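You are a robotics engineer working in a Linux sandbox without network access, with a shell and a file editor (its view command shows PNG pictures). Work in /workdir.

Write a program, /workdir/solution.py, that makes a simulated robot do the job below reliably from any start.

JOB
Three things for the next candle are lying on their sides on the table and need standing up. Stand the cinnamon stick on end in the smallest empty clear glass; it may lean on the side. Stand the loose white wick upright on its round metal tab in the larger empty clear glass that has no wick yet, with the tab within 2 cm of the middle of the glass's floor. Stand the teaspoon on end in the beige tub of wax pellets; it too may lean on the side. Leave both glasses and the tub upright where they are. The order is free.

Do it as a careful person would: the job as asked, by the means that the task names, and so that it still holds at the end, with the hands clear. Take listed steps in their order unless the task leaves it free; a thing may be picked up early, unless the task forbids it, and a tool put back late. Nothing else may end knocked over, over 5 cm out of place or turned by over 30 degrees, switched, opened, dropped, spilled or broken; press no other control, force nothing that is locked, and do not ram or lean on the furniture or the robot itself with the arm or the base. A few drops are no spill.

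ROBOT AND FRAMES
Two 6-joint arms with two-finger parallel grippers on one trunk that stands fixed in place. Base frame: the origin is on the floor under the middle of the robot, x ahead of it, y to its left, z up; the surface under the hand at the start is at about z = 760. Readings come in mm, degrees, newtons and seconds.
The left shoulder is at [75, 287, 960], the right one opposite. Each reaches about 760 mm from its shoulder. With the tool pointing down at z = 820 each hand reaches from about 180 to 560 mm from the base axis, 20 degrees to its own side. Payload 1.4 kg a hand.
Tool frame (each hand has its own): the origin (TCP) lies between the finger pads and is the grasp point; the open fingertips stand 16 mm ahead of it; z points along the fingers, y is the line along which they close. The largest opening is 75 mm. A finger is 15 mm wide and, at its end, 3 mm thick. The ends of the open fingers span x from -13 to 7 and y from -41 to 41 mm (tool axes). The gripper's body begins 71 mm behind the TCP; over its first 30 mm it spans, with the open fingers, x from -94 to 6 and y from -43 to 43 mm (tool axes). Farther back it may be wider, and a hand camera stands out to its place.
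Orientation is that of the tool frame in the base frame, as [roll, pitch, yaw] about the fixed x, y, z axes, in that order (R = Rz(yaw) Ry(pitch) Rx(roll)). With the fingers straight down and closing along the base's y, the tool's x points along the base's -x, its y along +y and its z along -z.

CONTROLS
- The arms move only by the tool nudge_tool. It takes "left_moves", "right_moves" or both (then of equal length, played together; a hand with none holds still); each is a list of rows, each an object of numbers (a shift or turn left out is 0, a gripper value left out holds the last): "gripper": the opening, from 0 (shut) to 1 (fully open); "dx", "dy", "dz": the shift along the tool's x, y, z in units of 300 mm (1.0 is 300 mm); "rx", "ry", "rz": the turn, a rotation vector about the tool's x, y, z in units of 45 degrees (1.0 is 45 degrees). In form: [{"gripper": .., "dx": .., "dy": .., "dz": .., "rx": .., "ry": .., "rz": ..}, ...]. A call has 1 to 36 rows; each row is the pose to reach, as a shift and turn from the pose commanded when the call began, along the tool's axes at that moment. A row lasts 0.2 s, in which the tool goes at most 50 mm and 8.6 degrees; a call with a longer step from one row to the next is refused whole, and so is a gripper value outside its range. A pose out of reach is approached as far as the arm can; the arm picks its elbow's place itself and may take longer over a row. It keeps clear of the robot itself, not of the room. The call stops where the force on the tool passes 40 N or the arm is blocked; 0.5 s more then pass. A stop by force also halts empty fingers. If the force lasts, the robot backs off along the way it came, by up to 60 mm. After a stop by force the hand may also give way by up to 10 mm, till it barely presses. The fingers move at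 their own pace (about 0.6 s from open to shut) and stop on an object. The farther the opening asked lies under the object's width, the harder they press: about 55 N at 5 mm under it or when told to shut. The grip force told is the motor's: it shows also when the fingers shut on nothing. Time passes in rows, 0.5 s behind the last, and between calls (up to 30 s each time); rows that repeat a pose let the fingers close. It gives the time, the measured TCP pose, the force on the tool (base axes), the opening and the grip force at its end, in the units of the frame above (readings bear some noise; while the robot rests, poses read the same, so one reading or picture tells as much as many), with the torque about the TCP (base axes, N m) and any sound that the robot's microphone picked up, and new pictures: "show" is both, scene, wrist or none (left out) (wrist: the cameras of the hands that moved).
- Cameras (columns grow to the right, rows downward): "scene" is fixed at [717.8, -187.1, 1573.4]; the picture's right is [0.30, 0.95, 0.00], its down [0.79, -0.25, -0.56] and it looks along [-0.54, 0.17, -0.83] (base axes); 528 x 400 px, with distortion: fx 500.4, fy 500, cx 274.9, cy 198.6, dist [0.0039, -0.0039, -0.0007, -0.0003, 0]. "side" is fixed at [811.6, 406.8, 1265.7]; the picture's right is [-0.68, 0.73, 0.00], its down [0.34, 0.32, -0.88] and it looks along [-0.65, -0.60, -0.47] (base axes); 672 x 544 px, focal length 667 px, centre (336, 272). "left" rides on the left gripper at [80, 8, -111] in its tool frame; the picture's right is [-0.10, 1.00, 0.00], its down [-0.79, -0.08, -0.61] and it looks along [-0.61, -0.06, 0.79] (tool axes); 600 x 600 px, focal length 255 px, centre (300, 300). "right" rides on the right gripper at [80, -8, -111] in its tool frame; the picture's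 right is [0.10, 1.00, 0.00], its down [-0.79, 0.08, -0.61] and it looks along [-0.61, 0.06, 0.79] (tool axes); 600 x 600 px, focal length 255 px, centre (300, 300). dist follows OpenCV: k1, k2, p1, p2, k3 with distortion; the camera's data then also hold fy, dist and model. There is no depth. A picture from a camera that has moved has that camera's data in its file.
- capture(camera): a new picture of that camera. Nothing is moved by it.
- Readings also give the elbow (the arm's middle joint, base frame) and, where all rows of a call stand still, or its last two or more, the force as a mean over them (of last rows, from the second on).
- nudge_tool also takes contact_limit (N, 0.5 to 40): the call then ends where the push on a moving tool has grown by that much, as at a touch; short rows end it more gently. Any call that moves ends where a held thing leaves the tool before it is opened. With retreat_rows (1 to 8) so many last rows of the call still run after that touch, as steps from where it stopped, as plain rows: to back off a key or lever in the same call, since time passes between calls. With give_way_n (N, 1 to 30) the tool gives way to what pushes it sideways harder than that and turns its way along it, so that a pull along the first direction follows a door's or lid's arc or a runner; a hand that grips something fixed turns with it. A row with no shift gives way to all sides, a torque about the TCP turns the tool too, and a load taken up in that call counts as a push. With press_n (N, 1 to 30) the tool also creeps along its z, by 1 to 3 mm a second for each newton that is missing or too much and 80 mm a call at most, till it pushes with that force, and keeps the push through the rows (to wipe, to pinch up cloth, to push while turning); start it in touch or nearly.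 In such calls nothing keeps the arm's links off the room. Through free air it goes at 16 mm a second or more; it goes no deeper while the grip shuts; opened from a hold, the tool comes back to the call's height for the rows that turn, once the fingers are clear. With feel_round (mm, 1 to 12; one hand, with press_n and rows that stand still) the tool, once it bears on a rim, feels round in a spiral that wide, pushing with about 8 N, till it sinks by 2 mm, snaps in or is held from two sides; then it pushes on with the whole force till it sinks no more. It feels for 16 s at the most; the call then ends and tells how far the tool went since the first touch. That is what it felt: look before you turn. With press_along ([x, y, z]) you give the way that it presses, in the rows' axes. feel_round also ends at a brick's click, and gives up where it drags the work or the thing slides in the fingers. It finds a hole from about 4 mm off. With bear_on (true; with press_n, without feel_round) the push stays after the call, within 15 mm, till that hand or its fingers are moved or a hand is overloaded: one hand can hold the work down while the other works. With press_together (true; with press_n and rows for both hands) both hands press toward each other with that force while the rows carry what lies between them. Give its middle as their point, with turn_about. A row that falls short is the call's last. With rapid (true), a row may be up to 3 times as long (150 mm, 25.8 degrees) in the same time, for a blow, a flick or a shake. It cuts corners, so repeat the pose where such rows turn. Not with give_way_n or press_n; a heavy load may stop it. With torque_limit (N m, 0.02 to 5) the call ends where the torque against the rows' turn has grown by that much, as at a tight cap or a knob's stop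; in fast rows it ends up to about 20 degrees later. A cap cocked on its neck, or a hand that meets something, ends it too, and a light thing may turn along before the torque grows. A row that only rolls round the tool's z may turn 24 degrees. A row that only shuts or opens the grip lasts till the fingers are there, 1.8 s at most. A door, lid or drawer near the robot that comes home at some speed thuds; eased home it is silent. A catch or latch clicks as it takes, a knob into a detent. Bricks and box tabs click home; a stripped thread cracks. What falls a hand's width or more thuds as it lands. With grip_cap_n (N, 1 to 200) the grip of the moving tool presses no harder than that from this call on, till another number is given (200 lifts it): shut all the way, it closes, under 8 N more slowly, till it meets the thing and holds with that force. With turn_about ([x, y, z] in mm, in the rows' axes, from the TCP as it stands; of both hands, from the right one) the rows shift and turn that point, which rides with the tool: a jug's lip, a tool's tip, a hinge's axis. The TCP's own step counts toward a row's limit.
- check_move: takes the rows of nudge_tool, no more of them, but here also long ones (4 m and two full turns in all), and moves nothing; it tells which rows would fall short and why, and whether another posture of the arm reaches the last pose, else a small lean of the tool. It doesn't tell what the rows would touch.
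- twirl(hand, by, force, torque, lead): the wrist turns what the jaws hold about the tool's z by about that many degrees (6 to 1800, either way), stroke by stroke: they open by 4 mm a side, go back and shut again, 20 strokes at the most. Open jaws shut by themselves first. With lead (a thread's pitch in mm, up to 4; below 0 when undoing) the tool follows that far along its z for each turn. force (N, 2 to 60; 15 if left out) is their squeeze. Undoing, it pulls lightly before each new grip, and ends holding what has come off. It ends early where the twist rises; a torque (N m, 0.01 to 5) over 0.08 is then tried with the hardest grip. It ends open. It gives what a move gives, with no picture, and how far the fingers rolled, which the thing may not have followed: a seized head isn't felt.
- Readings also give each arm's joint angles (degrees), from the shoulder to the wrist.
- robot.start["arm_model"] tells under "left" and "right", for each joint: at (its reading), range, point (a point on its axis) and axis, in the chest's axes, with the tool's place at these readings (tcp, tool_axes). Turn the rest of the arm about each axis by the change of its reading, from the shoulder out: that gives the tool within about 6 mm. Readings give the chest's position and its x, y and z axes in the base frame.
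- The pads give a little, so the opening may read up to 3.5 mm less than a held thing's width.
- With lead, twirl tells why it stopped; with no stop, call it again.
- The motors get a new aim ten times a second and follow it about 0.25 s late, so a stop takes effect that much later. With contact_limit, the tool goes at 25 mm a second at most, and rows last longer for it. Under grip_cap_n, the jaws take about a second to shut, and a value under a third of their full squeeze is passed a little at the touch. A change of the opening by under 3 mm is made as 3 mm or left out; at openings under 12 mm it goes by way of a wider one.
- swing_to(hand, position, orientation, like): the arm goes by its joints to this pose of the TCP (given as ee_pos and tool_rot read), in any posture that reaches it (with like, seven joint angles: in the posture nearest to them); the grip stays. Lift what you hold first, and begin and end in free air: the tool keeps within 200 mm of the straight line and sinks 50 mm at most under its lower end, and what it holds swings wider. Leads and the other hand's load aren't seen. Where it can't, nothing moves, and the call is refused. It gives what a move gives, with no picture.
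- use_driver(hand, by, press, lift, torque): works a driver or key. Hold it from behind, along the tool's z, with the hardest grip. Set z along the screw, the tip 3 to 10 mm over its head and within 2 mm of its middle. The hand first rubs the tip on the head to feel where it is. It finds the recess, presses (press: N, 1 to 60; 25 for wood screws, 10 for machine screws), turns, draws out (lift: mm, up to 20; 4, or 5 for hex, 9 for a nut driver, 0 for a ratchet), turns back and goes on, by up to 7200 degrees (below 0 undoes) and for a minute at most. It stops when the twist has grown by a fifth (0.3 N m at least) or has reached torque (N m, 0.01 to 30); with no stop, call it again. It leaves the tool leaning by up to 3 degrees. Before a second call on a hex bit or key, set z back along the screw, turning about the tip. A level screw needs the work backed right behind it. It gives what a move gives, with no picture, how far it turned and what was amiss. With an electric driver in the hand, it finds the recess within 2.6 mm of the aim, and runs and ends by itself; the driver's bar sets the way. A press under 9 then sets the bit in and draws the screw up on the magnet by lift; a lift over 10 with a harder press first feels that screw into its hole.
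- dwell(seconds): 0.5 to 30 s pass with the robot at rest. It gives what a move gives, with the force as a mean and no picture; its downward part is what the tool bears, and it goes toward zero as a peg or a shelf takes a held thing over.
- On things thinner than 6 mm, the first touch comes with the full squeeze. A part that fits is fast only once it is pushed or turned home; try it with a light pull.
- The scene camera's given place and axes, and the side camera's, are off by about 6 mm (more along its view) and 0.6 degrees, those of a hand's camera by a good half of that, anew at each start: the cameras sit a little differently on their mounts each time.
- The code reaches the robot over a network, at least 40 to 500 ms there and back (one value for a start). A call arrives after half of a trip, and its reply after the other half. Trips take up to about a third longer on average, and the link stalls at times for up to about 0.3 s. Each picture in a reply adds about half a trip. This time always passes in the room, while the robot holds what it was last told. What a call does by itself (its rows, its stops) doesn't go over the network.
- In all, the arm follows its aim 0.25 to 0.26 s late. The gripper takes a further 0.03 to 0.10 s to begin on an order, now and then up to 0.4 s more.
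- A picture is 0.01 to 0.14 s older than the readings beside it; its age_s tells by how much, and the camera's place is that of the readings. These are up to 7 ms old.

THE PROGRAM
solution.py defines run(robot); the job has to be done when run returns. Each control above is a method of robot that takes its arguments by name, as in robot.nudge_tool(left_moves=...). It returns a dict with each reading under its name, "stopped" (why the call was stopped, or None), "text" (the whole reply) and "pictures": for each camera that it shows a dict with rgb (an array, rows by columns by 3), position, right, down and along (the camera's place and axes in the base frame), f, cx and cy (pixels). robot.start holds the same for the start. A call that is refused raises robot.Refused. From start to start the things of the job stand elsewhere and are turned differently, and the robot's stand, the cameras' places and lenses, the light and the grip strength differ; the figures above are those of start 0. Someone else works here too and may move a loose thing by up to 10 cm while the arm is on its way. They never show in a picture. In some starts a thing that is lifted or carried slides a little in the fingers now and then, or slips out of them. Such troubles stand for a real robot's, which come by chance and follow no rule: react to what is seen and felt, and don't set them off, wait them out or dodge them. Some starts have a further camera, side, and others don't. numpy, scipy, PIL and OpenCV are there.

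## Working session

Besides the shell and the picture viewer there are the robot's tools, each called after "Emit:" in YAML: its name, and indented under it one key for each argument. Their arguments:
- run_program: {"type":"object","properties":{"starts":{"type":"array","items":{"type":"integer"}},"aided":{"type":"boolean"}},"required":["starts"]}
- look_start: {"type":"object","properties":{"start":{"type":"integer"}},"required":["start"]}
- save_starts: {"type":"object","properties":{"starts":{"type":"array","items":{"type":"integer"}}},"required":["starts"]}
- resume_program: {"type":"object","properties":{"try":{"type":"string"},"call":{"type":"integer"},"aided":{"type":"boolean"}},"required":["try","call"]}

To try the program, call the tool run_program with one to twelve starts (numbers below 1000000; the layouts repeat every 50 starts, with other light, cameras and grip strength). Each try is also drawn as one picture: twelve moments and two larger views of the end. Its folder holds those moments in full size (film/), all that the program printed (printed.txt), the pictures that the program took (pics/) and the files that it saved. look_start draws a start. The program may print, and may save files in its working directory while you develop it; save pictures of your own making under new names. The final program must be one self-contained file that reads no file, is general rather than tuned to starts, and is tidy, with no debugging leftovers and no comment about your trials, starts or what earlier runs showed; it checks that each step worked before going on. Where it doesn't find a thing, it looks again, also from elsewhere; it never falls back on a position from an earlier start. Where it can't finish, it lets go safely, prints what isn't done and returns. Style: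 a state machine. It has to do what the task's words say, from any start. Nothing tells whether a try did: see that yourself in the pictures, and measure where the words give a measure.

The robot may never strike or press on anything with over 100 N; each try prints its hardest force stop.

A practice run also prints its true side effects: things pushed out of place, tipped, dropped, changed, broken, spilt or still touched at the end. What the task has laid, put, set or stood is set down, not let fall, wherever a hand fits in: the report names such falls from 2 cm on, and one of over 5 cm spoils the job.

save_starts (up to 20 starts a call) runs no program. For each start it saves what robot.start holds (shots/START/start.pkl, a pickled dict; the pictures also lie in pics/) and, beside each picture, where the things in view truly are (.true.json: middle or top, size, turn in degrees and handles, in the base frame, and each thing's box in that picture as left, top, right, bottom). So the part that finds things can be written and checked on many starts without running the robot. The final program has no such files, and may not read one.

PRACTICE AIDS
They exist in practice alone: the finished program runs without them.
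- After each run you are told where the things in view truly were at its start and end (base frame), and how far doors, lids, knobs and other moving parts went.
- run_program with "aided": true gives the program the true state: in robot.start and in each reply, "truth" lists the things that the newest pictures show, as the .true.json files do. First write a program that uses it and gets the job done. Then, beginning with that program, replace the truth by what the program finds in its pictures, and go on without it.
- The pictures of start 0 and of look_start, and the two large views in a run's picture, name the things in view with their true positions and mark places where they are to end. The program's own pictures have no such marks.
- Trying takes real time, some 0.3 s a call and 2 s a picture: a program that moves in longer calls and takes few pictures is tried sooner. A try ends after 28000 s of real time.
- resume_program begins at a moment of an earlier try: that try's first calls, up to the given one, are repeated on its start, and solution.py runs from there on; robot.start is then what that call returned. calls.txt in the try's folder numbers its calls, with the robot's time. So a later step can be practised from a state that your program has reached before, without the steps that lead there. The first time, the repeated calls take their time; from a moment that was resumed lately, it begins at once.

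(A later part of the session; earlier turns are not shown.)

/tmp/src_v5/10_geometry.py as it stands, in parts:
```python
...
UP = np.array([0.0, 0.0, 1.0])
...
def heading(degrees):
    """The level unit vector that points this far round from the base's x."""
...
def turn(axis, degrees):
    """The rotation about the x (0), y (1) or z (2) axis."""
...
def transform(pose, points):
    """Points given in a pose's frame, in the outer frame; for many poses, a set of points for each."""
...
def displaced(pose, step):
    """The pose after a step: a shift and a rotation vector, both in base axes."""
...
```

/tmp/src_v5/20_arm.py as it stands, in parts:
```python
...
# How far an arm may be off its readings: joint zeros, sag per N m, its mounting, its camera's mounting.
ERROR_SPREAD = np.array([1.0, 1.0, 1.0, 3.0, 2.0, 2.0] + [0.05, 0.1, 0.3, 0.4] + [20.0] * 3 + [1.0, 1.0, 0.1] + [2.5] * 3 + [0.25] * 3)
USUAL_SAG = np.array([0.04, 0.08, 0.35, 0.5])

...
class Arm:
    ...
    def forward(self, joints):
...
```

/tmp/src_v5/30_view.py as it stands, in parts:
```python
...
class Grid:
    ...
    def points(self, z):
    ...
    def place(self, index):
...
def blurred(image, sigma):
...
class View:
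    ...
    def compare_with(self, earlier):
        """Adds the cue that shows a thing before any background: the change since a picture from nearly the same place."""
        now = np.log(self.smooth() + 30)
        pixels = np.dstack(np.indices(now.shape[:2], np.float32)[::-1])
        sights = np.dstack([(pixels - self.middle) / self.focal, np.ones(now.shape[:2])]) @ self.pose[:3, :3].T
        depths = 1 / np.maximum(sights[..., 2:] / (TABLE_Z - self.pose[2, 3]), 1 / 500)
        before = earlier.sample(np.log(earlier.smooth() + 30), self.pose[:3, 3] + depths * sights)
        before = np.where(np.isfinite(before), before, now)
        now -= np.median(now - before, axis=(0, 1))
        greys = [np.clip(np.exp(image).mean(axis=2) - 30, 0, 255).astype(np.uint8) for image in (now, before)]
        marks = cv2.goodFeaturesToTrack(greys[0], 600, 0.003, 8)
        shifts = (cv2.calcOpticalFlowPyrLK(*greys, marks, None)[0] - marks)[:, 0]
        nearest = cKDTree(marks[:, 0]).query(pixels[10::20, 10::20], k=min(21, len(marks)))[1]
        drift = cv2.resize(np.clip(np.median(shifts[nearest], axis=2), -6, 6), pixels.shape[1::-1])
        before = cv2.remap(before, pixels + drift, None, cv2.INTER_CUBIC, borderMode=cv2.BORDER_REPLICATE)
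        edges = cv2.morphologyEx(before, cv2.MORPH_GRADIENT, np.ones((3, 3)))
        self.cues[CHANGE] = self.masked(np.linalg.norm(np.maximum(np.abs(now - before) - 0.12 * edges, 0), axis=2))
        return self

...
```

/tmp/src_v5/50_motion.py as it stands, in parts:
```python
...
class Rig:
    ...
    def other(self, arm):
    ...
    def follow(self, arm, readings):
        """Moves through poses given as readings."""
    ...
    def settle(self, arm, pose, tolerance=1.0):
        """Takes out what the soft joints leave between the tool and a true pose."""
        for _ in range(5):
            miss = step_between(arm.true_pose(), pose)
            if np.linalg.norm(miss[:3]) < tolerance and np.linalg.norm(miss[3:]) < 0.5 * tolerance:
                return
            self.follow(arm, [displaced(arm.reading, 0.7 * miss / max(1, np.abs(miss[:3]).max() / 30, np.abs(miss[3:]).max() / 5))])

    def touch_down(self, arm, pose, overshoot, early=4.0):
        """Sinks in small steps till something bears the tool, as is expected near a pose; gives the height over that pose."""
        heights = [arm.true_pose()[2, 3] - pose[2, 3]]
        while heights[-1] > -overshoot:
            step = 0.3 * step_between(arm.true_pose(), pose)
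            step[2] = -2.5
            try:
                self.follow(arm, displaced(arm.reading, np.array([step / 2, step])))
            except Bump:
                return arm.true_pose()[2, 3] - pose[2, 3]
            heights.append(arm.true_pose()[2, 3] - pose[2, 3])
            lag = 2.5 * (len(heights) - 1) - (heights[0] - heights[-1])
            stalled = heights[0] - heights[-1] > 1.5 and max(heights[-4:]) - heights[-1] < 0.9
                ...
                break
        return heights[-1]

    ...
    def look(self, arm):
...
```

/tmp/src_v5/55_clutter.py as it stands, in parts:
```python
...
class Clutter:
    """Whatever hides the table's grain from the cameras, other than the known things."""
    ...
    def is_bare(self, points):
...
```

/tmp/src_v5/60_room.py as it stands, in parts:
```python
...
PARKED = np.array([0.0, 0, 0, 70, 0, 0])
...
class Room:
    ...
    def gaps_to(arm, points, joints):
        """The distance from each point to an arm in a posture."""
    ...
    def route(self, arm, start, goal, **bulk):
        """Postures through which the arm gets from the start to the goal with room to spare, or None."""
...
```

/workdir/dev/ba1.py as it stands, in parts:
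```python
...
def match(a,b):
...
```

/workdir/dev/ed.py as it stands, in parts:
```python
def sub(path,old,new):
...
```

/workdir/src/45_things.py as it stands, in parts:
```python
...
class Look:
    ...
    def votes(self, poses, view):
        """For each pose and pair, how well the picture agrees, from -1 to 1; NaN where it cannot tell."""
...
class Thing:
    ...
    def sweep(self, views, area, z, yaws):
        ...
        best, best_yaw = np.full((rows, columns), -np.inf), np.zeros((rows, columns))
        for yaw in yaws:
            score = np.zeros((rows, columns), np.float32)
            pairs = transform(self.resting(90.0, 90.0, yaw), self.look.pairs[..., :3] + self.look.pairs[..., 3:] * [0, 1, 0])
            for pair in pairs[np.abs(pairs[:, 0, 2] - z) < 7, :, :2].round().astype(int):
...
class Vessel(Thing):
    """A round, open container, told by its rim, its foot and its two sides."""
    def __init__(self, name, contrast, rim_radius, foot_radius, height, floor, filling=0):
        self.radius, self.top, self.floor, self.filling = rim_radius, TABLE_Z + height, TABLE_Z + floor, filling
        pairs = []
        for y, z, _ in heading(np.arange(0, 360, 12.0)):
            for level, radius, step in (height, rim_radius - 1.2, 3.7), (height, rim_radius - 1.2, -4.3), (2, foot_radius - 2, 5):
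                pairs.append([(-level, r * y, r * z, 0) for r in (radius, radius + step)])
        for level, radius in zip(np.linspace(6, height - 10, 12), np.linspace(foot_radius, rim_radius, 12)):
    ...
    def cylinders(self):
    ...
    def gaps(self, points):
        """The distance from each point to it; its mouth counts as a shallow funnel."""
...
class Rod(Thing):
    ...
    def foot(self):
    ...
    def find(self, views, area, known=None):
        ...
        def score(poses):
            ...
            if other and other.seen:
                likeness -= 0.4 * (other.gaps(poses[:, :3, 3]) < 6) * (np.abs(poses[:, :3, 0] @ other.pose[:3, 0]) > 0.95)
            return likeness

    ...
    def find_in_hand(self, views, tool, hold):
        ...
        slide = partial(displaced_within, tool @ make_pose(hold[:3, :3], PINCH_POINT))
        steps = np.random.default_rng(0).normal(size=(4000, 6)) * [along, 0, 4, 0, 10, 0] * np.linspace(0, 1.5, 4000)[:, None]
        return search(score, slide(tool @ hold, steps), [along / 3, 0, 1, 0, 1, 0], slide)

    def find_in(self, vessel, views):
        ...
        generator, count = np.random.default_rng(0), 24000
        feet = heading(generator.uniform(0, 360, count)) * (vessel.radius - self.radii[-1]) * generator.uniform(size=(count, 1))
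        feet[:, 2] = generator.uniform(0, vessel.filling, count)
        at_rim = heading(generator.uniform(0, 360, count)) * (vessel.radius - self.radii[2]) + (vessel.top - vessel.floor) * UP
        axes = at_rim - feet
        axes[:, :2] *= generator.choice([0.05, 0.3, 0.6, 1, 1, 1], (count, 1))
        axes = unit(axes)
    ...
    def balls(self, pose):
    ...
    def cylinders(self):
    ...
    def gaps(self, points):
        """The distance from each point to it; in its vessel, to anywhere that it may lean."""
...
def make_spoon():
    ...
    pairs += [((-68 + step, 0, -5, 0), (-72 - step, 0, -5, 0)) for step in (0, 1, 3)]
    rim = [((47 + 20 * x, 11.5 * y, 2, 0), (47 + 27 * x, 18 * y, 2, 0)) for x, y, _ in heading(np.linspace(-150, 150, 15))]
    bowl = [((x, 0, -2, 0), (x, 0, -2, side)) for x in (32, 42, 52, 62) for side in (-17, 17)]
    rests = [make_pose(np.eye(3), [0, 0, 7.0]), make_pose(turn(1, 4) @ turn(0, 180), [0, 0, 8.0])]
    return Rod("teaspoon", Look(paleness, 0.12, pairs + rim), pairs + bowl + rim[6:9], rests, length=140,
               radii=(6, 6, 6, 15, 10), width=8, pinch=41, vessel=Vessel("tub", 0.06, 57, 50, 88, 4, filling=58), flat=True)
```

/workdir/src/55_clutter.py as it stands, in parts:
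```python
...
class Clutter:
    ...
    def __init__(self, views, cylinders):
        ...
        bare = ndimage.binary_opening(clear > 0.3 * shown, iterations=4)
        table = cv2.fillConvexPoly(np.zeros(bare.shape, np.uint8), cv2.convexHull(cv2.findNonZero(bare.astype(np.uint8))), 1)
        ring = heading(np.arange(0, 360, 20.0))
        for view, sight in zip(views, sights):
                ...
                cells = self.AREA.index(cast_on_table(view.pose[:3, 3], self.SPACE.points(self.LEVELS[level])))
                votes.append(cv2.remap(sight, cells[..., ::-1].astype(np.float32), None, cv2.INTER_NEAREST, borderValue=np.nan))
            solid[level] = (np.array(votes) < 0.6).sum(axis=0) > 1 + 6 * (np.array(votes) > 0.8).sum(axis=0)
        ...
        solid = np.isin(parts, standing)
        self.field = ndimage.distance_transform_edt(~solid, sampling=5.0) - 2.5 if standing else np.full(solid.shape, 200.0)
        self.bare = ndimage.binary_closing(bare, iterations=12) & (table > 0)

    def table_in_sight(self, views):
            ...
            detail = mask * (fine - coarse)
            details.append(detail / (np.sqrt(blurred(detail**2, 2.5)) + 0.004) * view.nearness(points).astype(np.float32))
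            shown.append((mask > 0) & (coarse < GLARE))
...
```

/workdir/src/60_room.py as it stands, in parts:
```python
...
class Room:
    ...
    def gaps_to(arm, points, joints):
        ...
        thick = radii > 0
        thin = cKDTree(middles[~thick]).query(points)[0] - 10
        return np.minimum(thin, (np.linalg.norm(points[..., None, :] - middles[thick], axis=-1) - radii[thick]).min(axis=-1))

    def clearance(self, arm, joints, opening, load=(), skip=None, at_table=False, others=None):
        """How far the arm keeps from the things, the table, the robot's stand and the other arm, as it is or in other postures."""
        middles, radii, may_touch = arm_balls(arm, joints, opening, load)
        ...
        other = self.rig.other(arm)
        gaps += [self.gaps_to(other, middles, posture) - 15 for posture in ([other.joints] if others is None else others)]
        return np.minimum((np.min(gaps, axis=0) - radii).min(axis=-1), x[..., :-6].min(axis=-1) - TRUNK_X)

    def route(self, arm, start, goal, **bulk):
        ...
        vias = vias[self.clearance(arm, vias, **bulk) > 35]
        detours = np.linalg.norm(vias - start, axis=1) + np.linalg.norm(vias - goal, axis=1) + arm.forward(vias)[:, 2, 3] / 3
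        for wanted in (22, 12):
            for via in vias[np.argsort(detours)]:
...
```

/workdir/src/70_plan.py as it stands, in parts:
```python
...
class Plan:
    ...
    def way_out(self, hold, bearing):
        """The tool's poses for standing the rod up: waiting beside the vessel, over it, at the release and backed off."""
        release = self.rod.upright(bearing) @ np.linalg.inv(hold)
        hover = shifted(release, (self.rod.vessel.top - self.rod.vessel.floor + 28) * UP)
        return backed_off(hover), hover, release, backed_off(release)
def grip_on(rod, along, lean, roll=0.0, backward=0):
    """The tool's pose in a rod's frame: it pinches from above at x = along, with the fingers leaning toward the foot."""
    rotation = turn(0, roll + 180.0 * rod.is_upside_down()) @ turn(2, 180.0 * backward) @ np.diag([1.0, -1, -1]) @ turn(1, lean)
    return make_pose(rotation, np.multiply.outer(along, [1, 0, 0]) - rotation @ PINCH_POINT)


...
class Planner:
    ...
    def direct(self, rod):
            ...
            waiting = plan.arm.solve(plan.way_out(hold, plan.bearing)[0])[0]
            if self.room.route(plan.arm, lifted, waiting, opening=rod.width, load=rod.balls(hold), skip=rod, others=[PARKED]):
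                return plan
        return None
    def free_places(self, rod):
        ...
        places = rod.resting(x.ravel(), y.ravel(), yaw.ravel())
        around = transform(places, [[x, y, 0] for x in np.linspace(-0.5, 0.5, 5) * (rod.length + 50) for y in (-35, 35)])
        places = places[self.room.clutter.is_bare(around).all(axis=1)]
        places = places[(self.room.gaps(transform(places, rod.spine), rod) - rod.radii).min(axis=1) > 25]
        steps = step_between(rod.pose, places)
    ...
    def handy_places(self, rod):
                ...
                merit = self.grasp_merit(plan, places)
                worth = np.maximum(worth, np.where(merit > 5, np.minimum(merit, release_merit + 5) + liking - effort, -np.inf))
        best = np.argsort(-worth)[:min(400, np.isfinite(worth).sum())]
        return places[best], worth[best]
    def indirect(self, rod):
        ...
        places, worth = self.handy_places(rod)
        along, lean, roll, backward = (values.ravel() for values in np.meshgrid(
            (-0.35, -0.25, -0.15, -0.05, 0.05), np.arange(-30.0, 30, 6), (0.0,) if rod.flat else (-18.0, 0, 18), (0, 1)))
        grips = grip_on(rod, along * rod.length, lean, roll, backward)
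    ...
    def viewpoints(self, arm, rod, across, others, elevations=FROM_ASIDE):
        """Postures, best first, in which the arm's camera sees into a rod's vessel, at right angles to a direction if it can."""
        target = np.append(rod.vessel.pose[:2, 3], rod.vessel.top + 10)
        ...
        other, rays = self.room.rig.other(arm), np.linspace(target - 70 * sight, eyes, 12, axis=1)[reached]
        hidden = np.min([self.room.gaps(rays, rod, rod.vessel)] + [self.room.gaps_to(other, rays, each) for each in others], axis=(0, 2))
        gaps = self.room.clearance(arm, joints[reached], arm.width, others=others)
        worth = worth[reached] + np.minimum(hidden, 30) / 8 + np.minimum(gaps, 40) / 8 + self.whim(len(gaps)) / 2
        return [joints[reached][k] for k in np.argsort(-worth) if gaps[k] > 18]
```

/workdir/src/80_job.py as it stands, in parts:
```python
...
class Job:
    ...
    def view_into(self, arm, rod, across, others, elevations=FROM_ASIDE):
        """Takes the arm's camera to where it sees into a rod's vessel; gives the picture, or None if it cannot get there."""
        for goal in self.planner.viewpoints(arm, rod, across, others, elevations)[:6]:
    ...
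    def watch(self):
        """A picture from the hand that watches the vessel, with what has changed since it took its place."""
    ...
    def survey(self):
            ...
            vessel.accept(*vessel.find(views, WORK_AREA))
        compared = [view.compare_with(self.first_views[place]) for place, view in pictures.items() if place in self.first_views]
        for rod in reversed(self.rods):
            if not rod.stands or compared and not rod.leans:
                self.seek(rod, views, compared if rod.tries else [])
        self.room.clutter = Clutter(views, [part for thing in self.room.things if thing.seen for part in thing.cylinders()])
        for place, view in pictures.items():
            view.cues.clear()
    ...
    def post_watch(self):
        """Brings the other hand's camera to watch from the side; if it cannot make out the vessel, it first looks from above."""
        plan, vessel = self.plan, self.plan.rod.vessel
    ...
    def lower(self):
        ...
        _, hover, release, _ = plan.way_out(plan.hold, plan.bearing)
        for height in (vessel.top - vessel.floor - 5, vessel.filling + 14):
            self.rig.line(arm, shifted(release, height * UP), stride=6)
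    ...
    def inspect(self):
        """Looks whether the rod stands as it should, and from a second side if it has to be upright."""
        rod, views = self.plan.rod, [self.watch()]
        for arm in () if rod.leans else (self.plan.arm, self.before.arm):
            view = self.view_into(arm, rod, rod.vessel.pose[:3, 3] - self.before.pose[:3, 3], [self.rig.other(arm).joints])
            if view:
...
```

```bash
cd /workdir && python - <<'EOF'
import glob,re,collections
v=collections.defaultdict(list)
for f in sorted(glob.glob('runs/01[23]_*/log.txt')+glob.glob('runs/02[27]_*/log.txt')):
    st=None
    for l in open(f):
        m=re.match(r'\d+s c\d+ (?:r\d+m )?(\w+)',l)
        if m: st=m[1]
        m=re.match(r'   (cinnamon|wick|teaspoon) (\d\.\d+).*err\[(\S+) (\S+) (\S+)\] tilt (\S+)',l)
        if m and st=='survey' and abs(float(m[3]))+abs(float(m[4]))<14 and float(m[6])>85: v[m[1]].append(float(m[2]))
for k in v: print(k,len(v[k]),sorted(v[k])[:6])
EOF
cd dev && python - <<'EOF'
from ed import *
A='src/20_arm.py';V='src/30_view.py';T='src/45_things.py';M='src/50_motion.py';C='src/55_clutter.py';R='src/60_room.py';P='src/70_plan.py';J='src/80_job.py'
sub(A,'[0.05, 0.1, 0.3, 0.4] + [20.0] * 3 + [1.0, 1.0, 0.1] + [2.5]','[0.05, 0.1, 0.3, 0.4]\n                        + [20.0] * 3 + [1.0, 1.0, 0.1] + [2.5]')
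sub(V,'Adds the cue that shows a thing before any background: the change since a picture from nearly the same place.','Adds a cue that holds before any background: the change since a picture from nearly the same place.')
sub(T,'''        for yaw in yaws:
''','''        probes = self.look.pairs[..., :3] + self.look.pairs[..., 3:] * [0, 1, 0]
        for yaw in yaws:
''')
sub(T,'yaw), self.look.pairs[..., :3] + self.look.pairs[..., 3:] * [0, 1, 0])','yaw), probes)')
sub(T,'''        pairs = []
        for y, z, _ in heading(np.arange(0, 360, 12.0)):
            for level, radius, step in (height, rim_radius - 1.2, 3.7), (height, rim_radius - 1.2, -4.3), (2, foot_radius - 2, 5):
''','''        rings = (height, rim_radius - 1.2, 3.7), (height, rim_radius - 1.2, -4.3), (2, foot_radius - 2, 5)
        pairs = []
        for y, z, _ in heading(np.arange(0, 360, 12.0)):
            for level, radius, step in rings:
''')
sub(T,'''                likeness -= 0.4 * (other.gaps(poses[:, :3, 3]) < 6) * (np.abs(poses[:, :3, 0] @ other.pose[:3, 0]) > 0.95)
''','''                parallel = np.abs(poses[:, :3, 0] @ other.pose[:3, 0]) > 0.95
                likeness -= 0.4 * parallel * (other.gaps(poses[:, :3, 3]) < 6)
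''')
sub(T,'''[along, 0, 4, 0, 10, 0] * np.linspace(0, 1.5, 4000)[:, None]
''','''[along, 0, 4, 0, 10, 0]
        steps *= np.linspace(0, 1.5, 4000)[:, None]
''')
sub(T,''' * (vessel.radius - self.radii[-1]) * generator.uniform(size=(count, 1))
''',''' * (vessel.radius - self.radii[-1])
        feet *= generator.uniform(size=(count, 1))
''')
sub(T,''' + (vessel.top - vessel.floor) * UP
        axes = at_rim - feet
''','''
        axes = at_rim + vessel.depth * UP - feet
''')
sub(T,'''TABLE_Z + floor, filling
''','''TABLE_Z + floor, filling
        self.depth = height - floor
''')
sub(P,'(self.rod.vessel.top - self.rod.vessel.floor + 28)','(self.rod.vessel.depth + 28)')
sub(J,'(vessel.top - vessel.floor - 5, ','(vessel.depth - 5, ')
sub(T,'18 * y, 2, 0)) for x, y, _ in','18 * y, 2, 0))\n           for x, y, _ in')
sub(T,'pinch=41, vessel=Vessel("tub", 0.06, 57, 50, 88, 4, filling=58), flat=True)','pinch=41, flat=True,\n               vessel=Vessel("tub", 0.06, 57, 50, 88, 4, filling=58))')
sub(M,'''            self.follow(arm, [displaced(arm.reading, 0.7 * miss / max(1, np.abs(miss[:3]).max() / 30, np.abs(miss[3:]).max() / 5))])
''','''            excess = max(1, np.abs(miss[:3]).max() / 30, np.abs(miss[3:]).max() / 5)
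            self.follow(arm, [displaced(arm.reading, 0.7 * miss / excess)])
''')
sub(M,'Sinks in small steps till something bears the tool, as is expected near a pose; gives the height over that pose.','Sinks in small steps till something bears the tool, as expected near a pose; gives the height over it.')
sub(C,'''        table = cv2.fillConvexPoly(np.zeros(bare.shape, np.uint8), cv2.convexHull(cv2.findNonZero(bare.astype(np.uint8))), 1)
''','''        outline = cv2.convexHull(cv2.findNonZero(bare.astype(np.uint8)))
        table = cv2.fillConvexPoly(np.zeros(bare.shape, np.uint8), outline, 1)
''')
sub(C,'''                votes.append(cv2.remap(sight, cells[..., ::-1].astype(np.float32), None,''','''                cells = cells[..., ::-1].astype(np.float32)
                votes.append(cv2.remap(sight, cells, None,''')
sub(C,'''        self.field = ndimage.distance_transform_edt(~solid, sampling=5.0) - 2.5 if standing else np.full(solid.shape, 200.0)
''','''        self.field = np.full(solid.shape, 200.0)
        if standing:
            self.field = ndimage.distance_transform_edt(~solid, sampling=5.0) - 2.5
''')
sub(C,'''            details.append(detail / (np.sqrt(blurred(detail**2, 2.5)) + 0.004) * view''','''            detail /= np.sqrt(blurred(detail**2, 2.5)) + 0.004
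            details.append(detail * view''')
sub(R,'''        thin = cKDTree(middles[~thick]).query(points)[0] - 10
        return np.minimum(thin, (np.linalg.norm(points[..., None, :] - middles[thick], axis=-1) - radii[thick]).min(axis=-1))
''','''        to_corners = cKDTree(middles[~thick]).query(points)[0] - 10
        to_balls = np.linalg.norm(points[..., None, :] - middles[thick], axis=-1) - radii[thick]
        return np.minimum(to_corners, to_balls.min(axis=-1))
''')
sub(R,"How far the arm keeps from the things, the table, the robot's stand and the other arm, as it is or in other postures.","How far the arm keeps from things, table, stand and the other arm, as that is or in the postures others.")
sub(R,'''        gaps += [self.gaps_to(other, middles, posture) - 15 for posture in ([other.joints] if others is None else others)]
''','''        for posture in [other.joints] if others is None else others:
            gaps.append(self.gaps_to(other, middles, posture) - 15)
''')
sub(R,'axis=1) + arm.forward(vias)[:, 2, 3] / 3\n','axis=1)\n        detours += arm.forward(vias)[:, 2, 3] / 3\n')
sub(P,"The tool's poses for standing the rod up: waiting beside the vessel, over it, at the release and backed off.","The tool's poses for standing the rod up: beside the vessel, over it, at the release and backed off.")
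sub(P,"it pinches from above at x = along, with the fingers leaning toward the foot.","it pinches from above at x = along, the fingers leaning toward the foot.")
sub(P,'''turn(2, 180.0 * backward) @ np.diag([1.0, -1, -1]) @ turn(1, lean)
''','''turn(2, 180.0 * backward)
    rotation = rotation @ np.diag([1.0, -1, -1]) @ turn(1, lean)
''')
sub(P,'''            if self.room.route(plan.arm, lifted, waiting, opening=rod.width, load=rod.balls(hold), skip=rod, others=[PARKED]):
''','''            bulk = {"opening": rod.width, "load": rod.balls(hold), "skip": rod}
            if self.room.route(plan.arm, lifted, waiting, others=[PARKED], **bulk):
''')
sub(P,'''        around = transform(places, [[x, y, 0] for x in np.linspace(-0.5, 0.5, 5) * (rod.length + 50) for y in (-35, 35)])
        places = places[self.room.clutter.is_bare(around).all(axis=1)]
''','''        around = list(product(np.linspace(-0.5, 0.5, 5) * (rod.length + 50), (-35, 35), [0]))
        places = places[self.room.clutter.is_bare(transform(places, around)).all(axis=1)]
''')
sub(P,'''                worth = np.maximum(worth, np.where(merit > 5, np.minimum(merit, release_merit + 5) + liking - effort, -np.inf))
''','''                total = np.minimum(merit, release_merit + 5) + liking - effort
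                worth = np.maximum(worth, np.where(merit > 5, total, -np.inf))
''')
sub(P,'''        along, lean, roll, backward = (''','''        rolls = (0.0,) if rod.flat else (-18.0, 0, 18)
        along, lean, roll, backward = (''')
sub(P,'6), (0.0,) if rod.flat else (-18.0, 0, 18), (0, 1)))','6), rolls, (0, 1)))')
sub(P,"Postures, best first, in which the arm's camera sees into a rod's vessel, at right angles to a direction if it can.","Postures, best first, from which the camera sees into a rod's vessel, ideally square to a direction.")
sub(P,'''        hidden = np.min([self.room.gaps(rays, rod, rod.vessel)] + [self.room.gaps_to(other, rays, each) for each in others], axis=(0, 2))
''','''        ray_gaps = [self.room.gaps(rays, rod, rod.vessel)] + [self.room.gaps_to(other, rays, each) for each in others]
        openness = np.min(ray_gaps, axis=(0, 2))
''')
sub(P,'np.minimum(hidden, 30)','np.minimum(openness, 30)')
sub(J,"Takes the arm's camera to where it sees into a rod's vessel; gives the picture, or None if it cannot get there.","Takes the arm's camera to where it sees into a rod's vessel; gives the picture, or None if it cannot.")
sub(J,'self.first_views[place]) for place, view in pictures.items() if place','self.first_views[place])\n                    for place, view in pictures.items() if place')
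sub(J,'''        self.room.clutter = Clutter(views, [part for thing in self.room.things if thing.seen for part in thing.cylinders()])
''','''        known = [part for thing in self.room.things if thing.seen for part in thing.cylinders()]
        self.room.clutter = Clutter(views, known)
''')
sub(J,"Brings the other hand's camera to watch from the side; if it cannot make out the vessel, it first looks from above.","Posts the other hand's camera at the side; if that cannot make out the vessel, it also looks from above.")
sub(J,'''        rod, views = self.plan.rod, [self.watch()]
''','''        rod, views = self.plan.rod, [self.watch()]
        first_sight = rod.vessel.pose[:3, 3] - self.before.pose[:3, 3]
''')
sub(J,'rod.vessel.pose[:3, 3] - self.before.pose[:3, 3], [self','first_sight, [self')
EOF
cd .. && grep -cE '^.{121,}$' src/*.py | grep -v ':0'; sed -n 1,45p src/80_job.py; sed -n 80,92p src/80_job.py
```

```text
cinnamon 39 [0.66, 0.69, 0.69, 0.71, 0.72, 0.73]
wick 48 [0.7, 0.7, 0.71, 0.71, 0.72, 0.73]
teaspoon 63 [0.48, 0.65, 0.68, 0.72, 0.73, 0.74]
src/80_job.py:1

# ---------------------------------------------------------------- the job

# Where the left hand looks from: position, bearing, lean and roll. The right hand mirrors them.
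SURVEY = (((270, 270, 995), 0, -2, 0), ((330, 90, 985), -20, 8, 10), ((290, 60, 982), -100, 14, -10),
          ((470, 40, 990), -50, 28, 0), ((540, 200, 995), -100, 9, 15), ((430, 220, 985), 70, 11, -10),
          ((380, 170, 985), 10, 38, 0), ((440, 150, 980), -10, 11, -18))
CLEAR_Z = 965.0
MOST_SURVEYS, MOST_TRIES, MOST_AIMS, MOST_MISHAPS = 14, 16, 5, 14


class Job:
    """The state machine. Each state does one step, checks it and returns the next state."""

    def __init__(self, robot):
        self.rig = Rig(robot)
        spoon = make_spoon()
        self.rods = [make_stick(), make_wick(lookalike=spoon), spoon]
        self.vessels = [rod.vessel for rod in self.rods]
        self.room = Room(self.rig, self.rods + self.vessels)
        self.planner = Planner(self.room)
        self.plan = self.before = None
        self.first_views = {}
        self.surveys = self.vain_surveys = self.mishaps = 0

    def run(self):
        state = self.survey
        while state is not None and (self.mishaps < MOST_MISHAPS + 3 or self.holding()):
            try:
                state = state()
            except (Mishap, self.rig.robot.Refused) as mishap:
                print(f"Trouble: {mishap}")
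                self.mishaps += 1
                self.planner.variety = min(self.mishaps - 1, 2)
                if isinstance(mishap, Slip) and self.holding():
                    self.lose_hold()
                state = self.let_go if self.holding() and self.plan.doubted else self.recover
        for rod in self.rods:
            print(f"{'Done' if rod.stands else 'NOT DONE'}: standing the {rod.name} in the {rod.vessel.name}.")

    # Steps that several states share.

    def holding(self):
        return self.plan is not None and self.plan.hold is not None

        return views

    def seek(self, rod, views, compared):
        """Finds a rod on the table or, by pictures that show what has changed, in a vessel; there it takes more to convince."""
        found = [rod.find(views, WORK_AREA)]
        for other in self.rods:
            if compared and other.vessel.seen and (other is rod or not (other.seen and other.is_inside())):
                likeness, pose = rod.find_in(other.vessel, compared)
                found.append((likeness - 0.08, pose))
        rod.accept(*max(found, key=score_of))

    def is_where_planned(self, stage):
        """Looks at the rod from a stage of the way in; if it has been moved, the hand withdraws."""
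```

```bash
cd /workdir; ls; ls src dev; wc -l src/*.py solution.py; cmp solution.py dev/solution_028.py && echo same
```

```text
data
dev
mont.py
pics
runs
shots
solution.py
src
start0
summ.py
dev:
__pycache__
align.py
ba0.py
ba1.py
build.py
devbase.py
doc.txt
e10.py
e11.py
e12.py
e13.py
e14.py
e2.py
e3.py
e4.py
e5.py
ed.py
explore1.py
feas.py
fit1.py
h.py
hull.py
hull2.py
inject.txt
kin0.py
lg.sh
lib.py
load.py
mem.py
mkref.py
mon.sh
out.sh
pm.py
prep.py
ref.pkl
rv.py
solution_028.py
stub.py
t1.py
t10.py
t11.py
t12.py
t13.py
t2.py
t20.py
t21.py
t22.py
t23.py
t24.py
t25.py
t26.py
t3.py
t4.py
t5.py
t6.py
t7.py
t8.py
t9.py
truth.py
v1.py
v2.py
v3.py
v4.py
v5.py
v6.py

src:
10_geometry.py
20_arm.py
30_view.py
40_calib.py
45_things.py
50_motion.py
55_clutter.py
60_room.py
70_plan.py
80_job.py
   106 src/10_geometry.py
   105 src/20_arm.py
   143 src/30_view.py
   113 src/40_calib.py
   322 src/45_things.py
    95 src/50_motion.py
    66 src/55_clutter.py
    78 src/60_room.py
   197 src/70_plan.py
   349 src/80_job.py
  1561 solution.py
  3135 total
same
```

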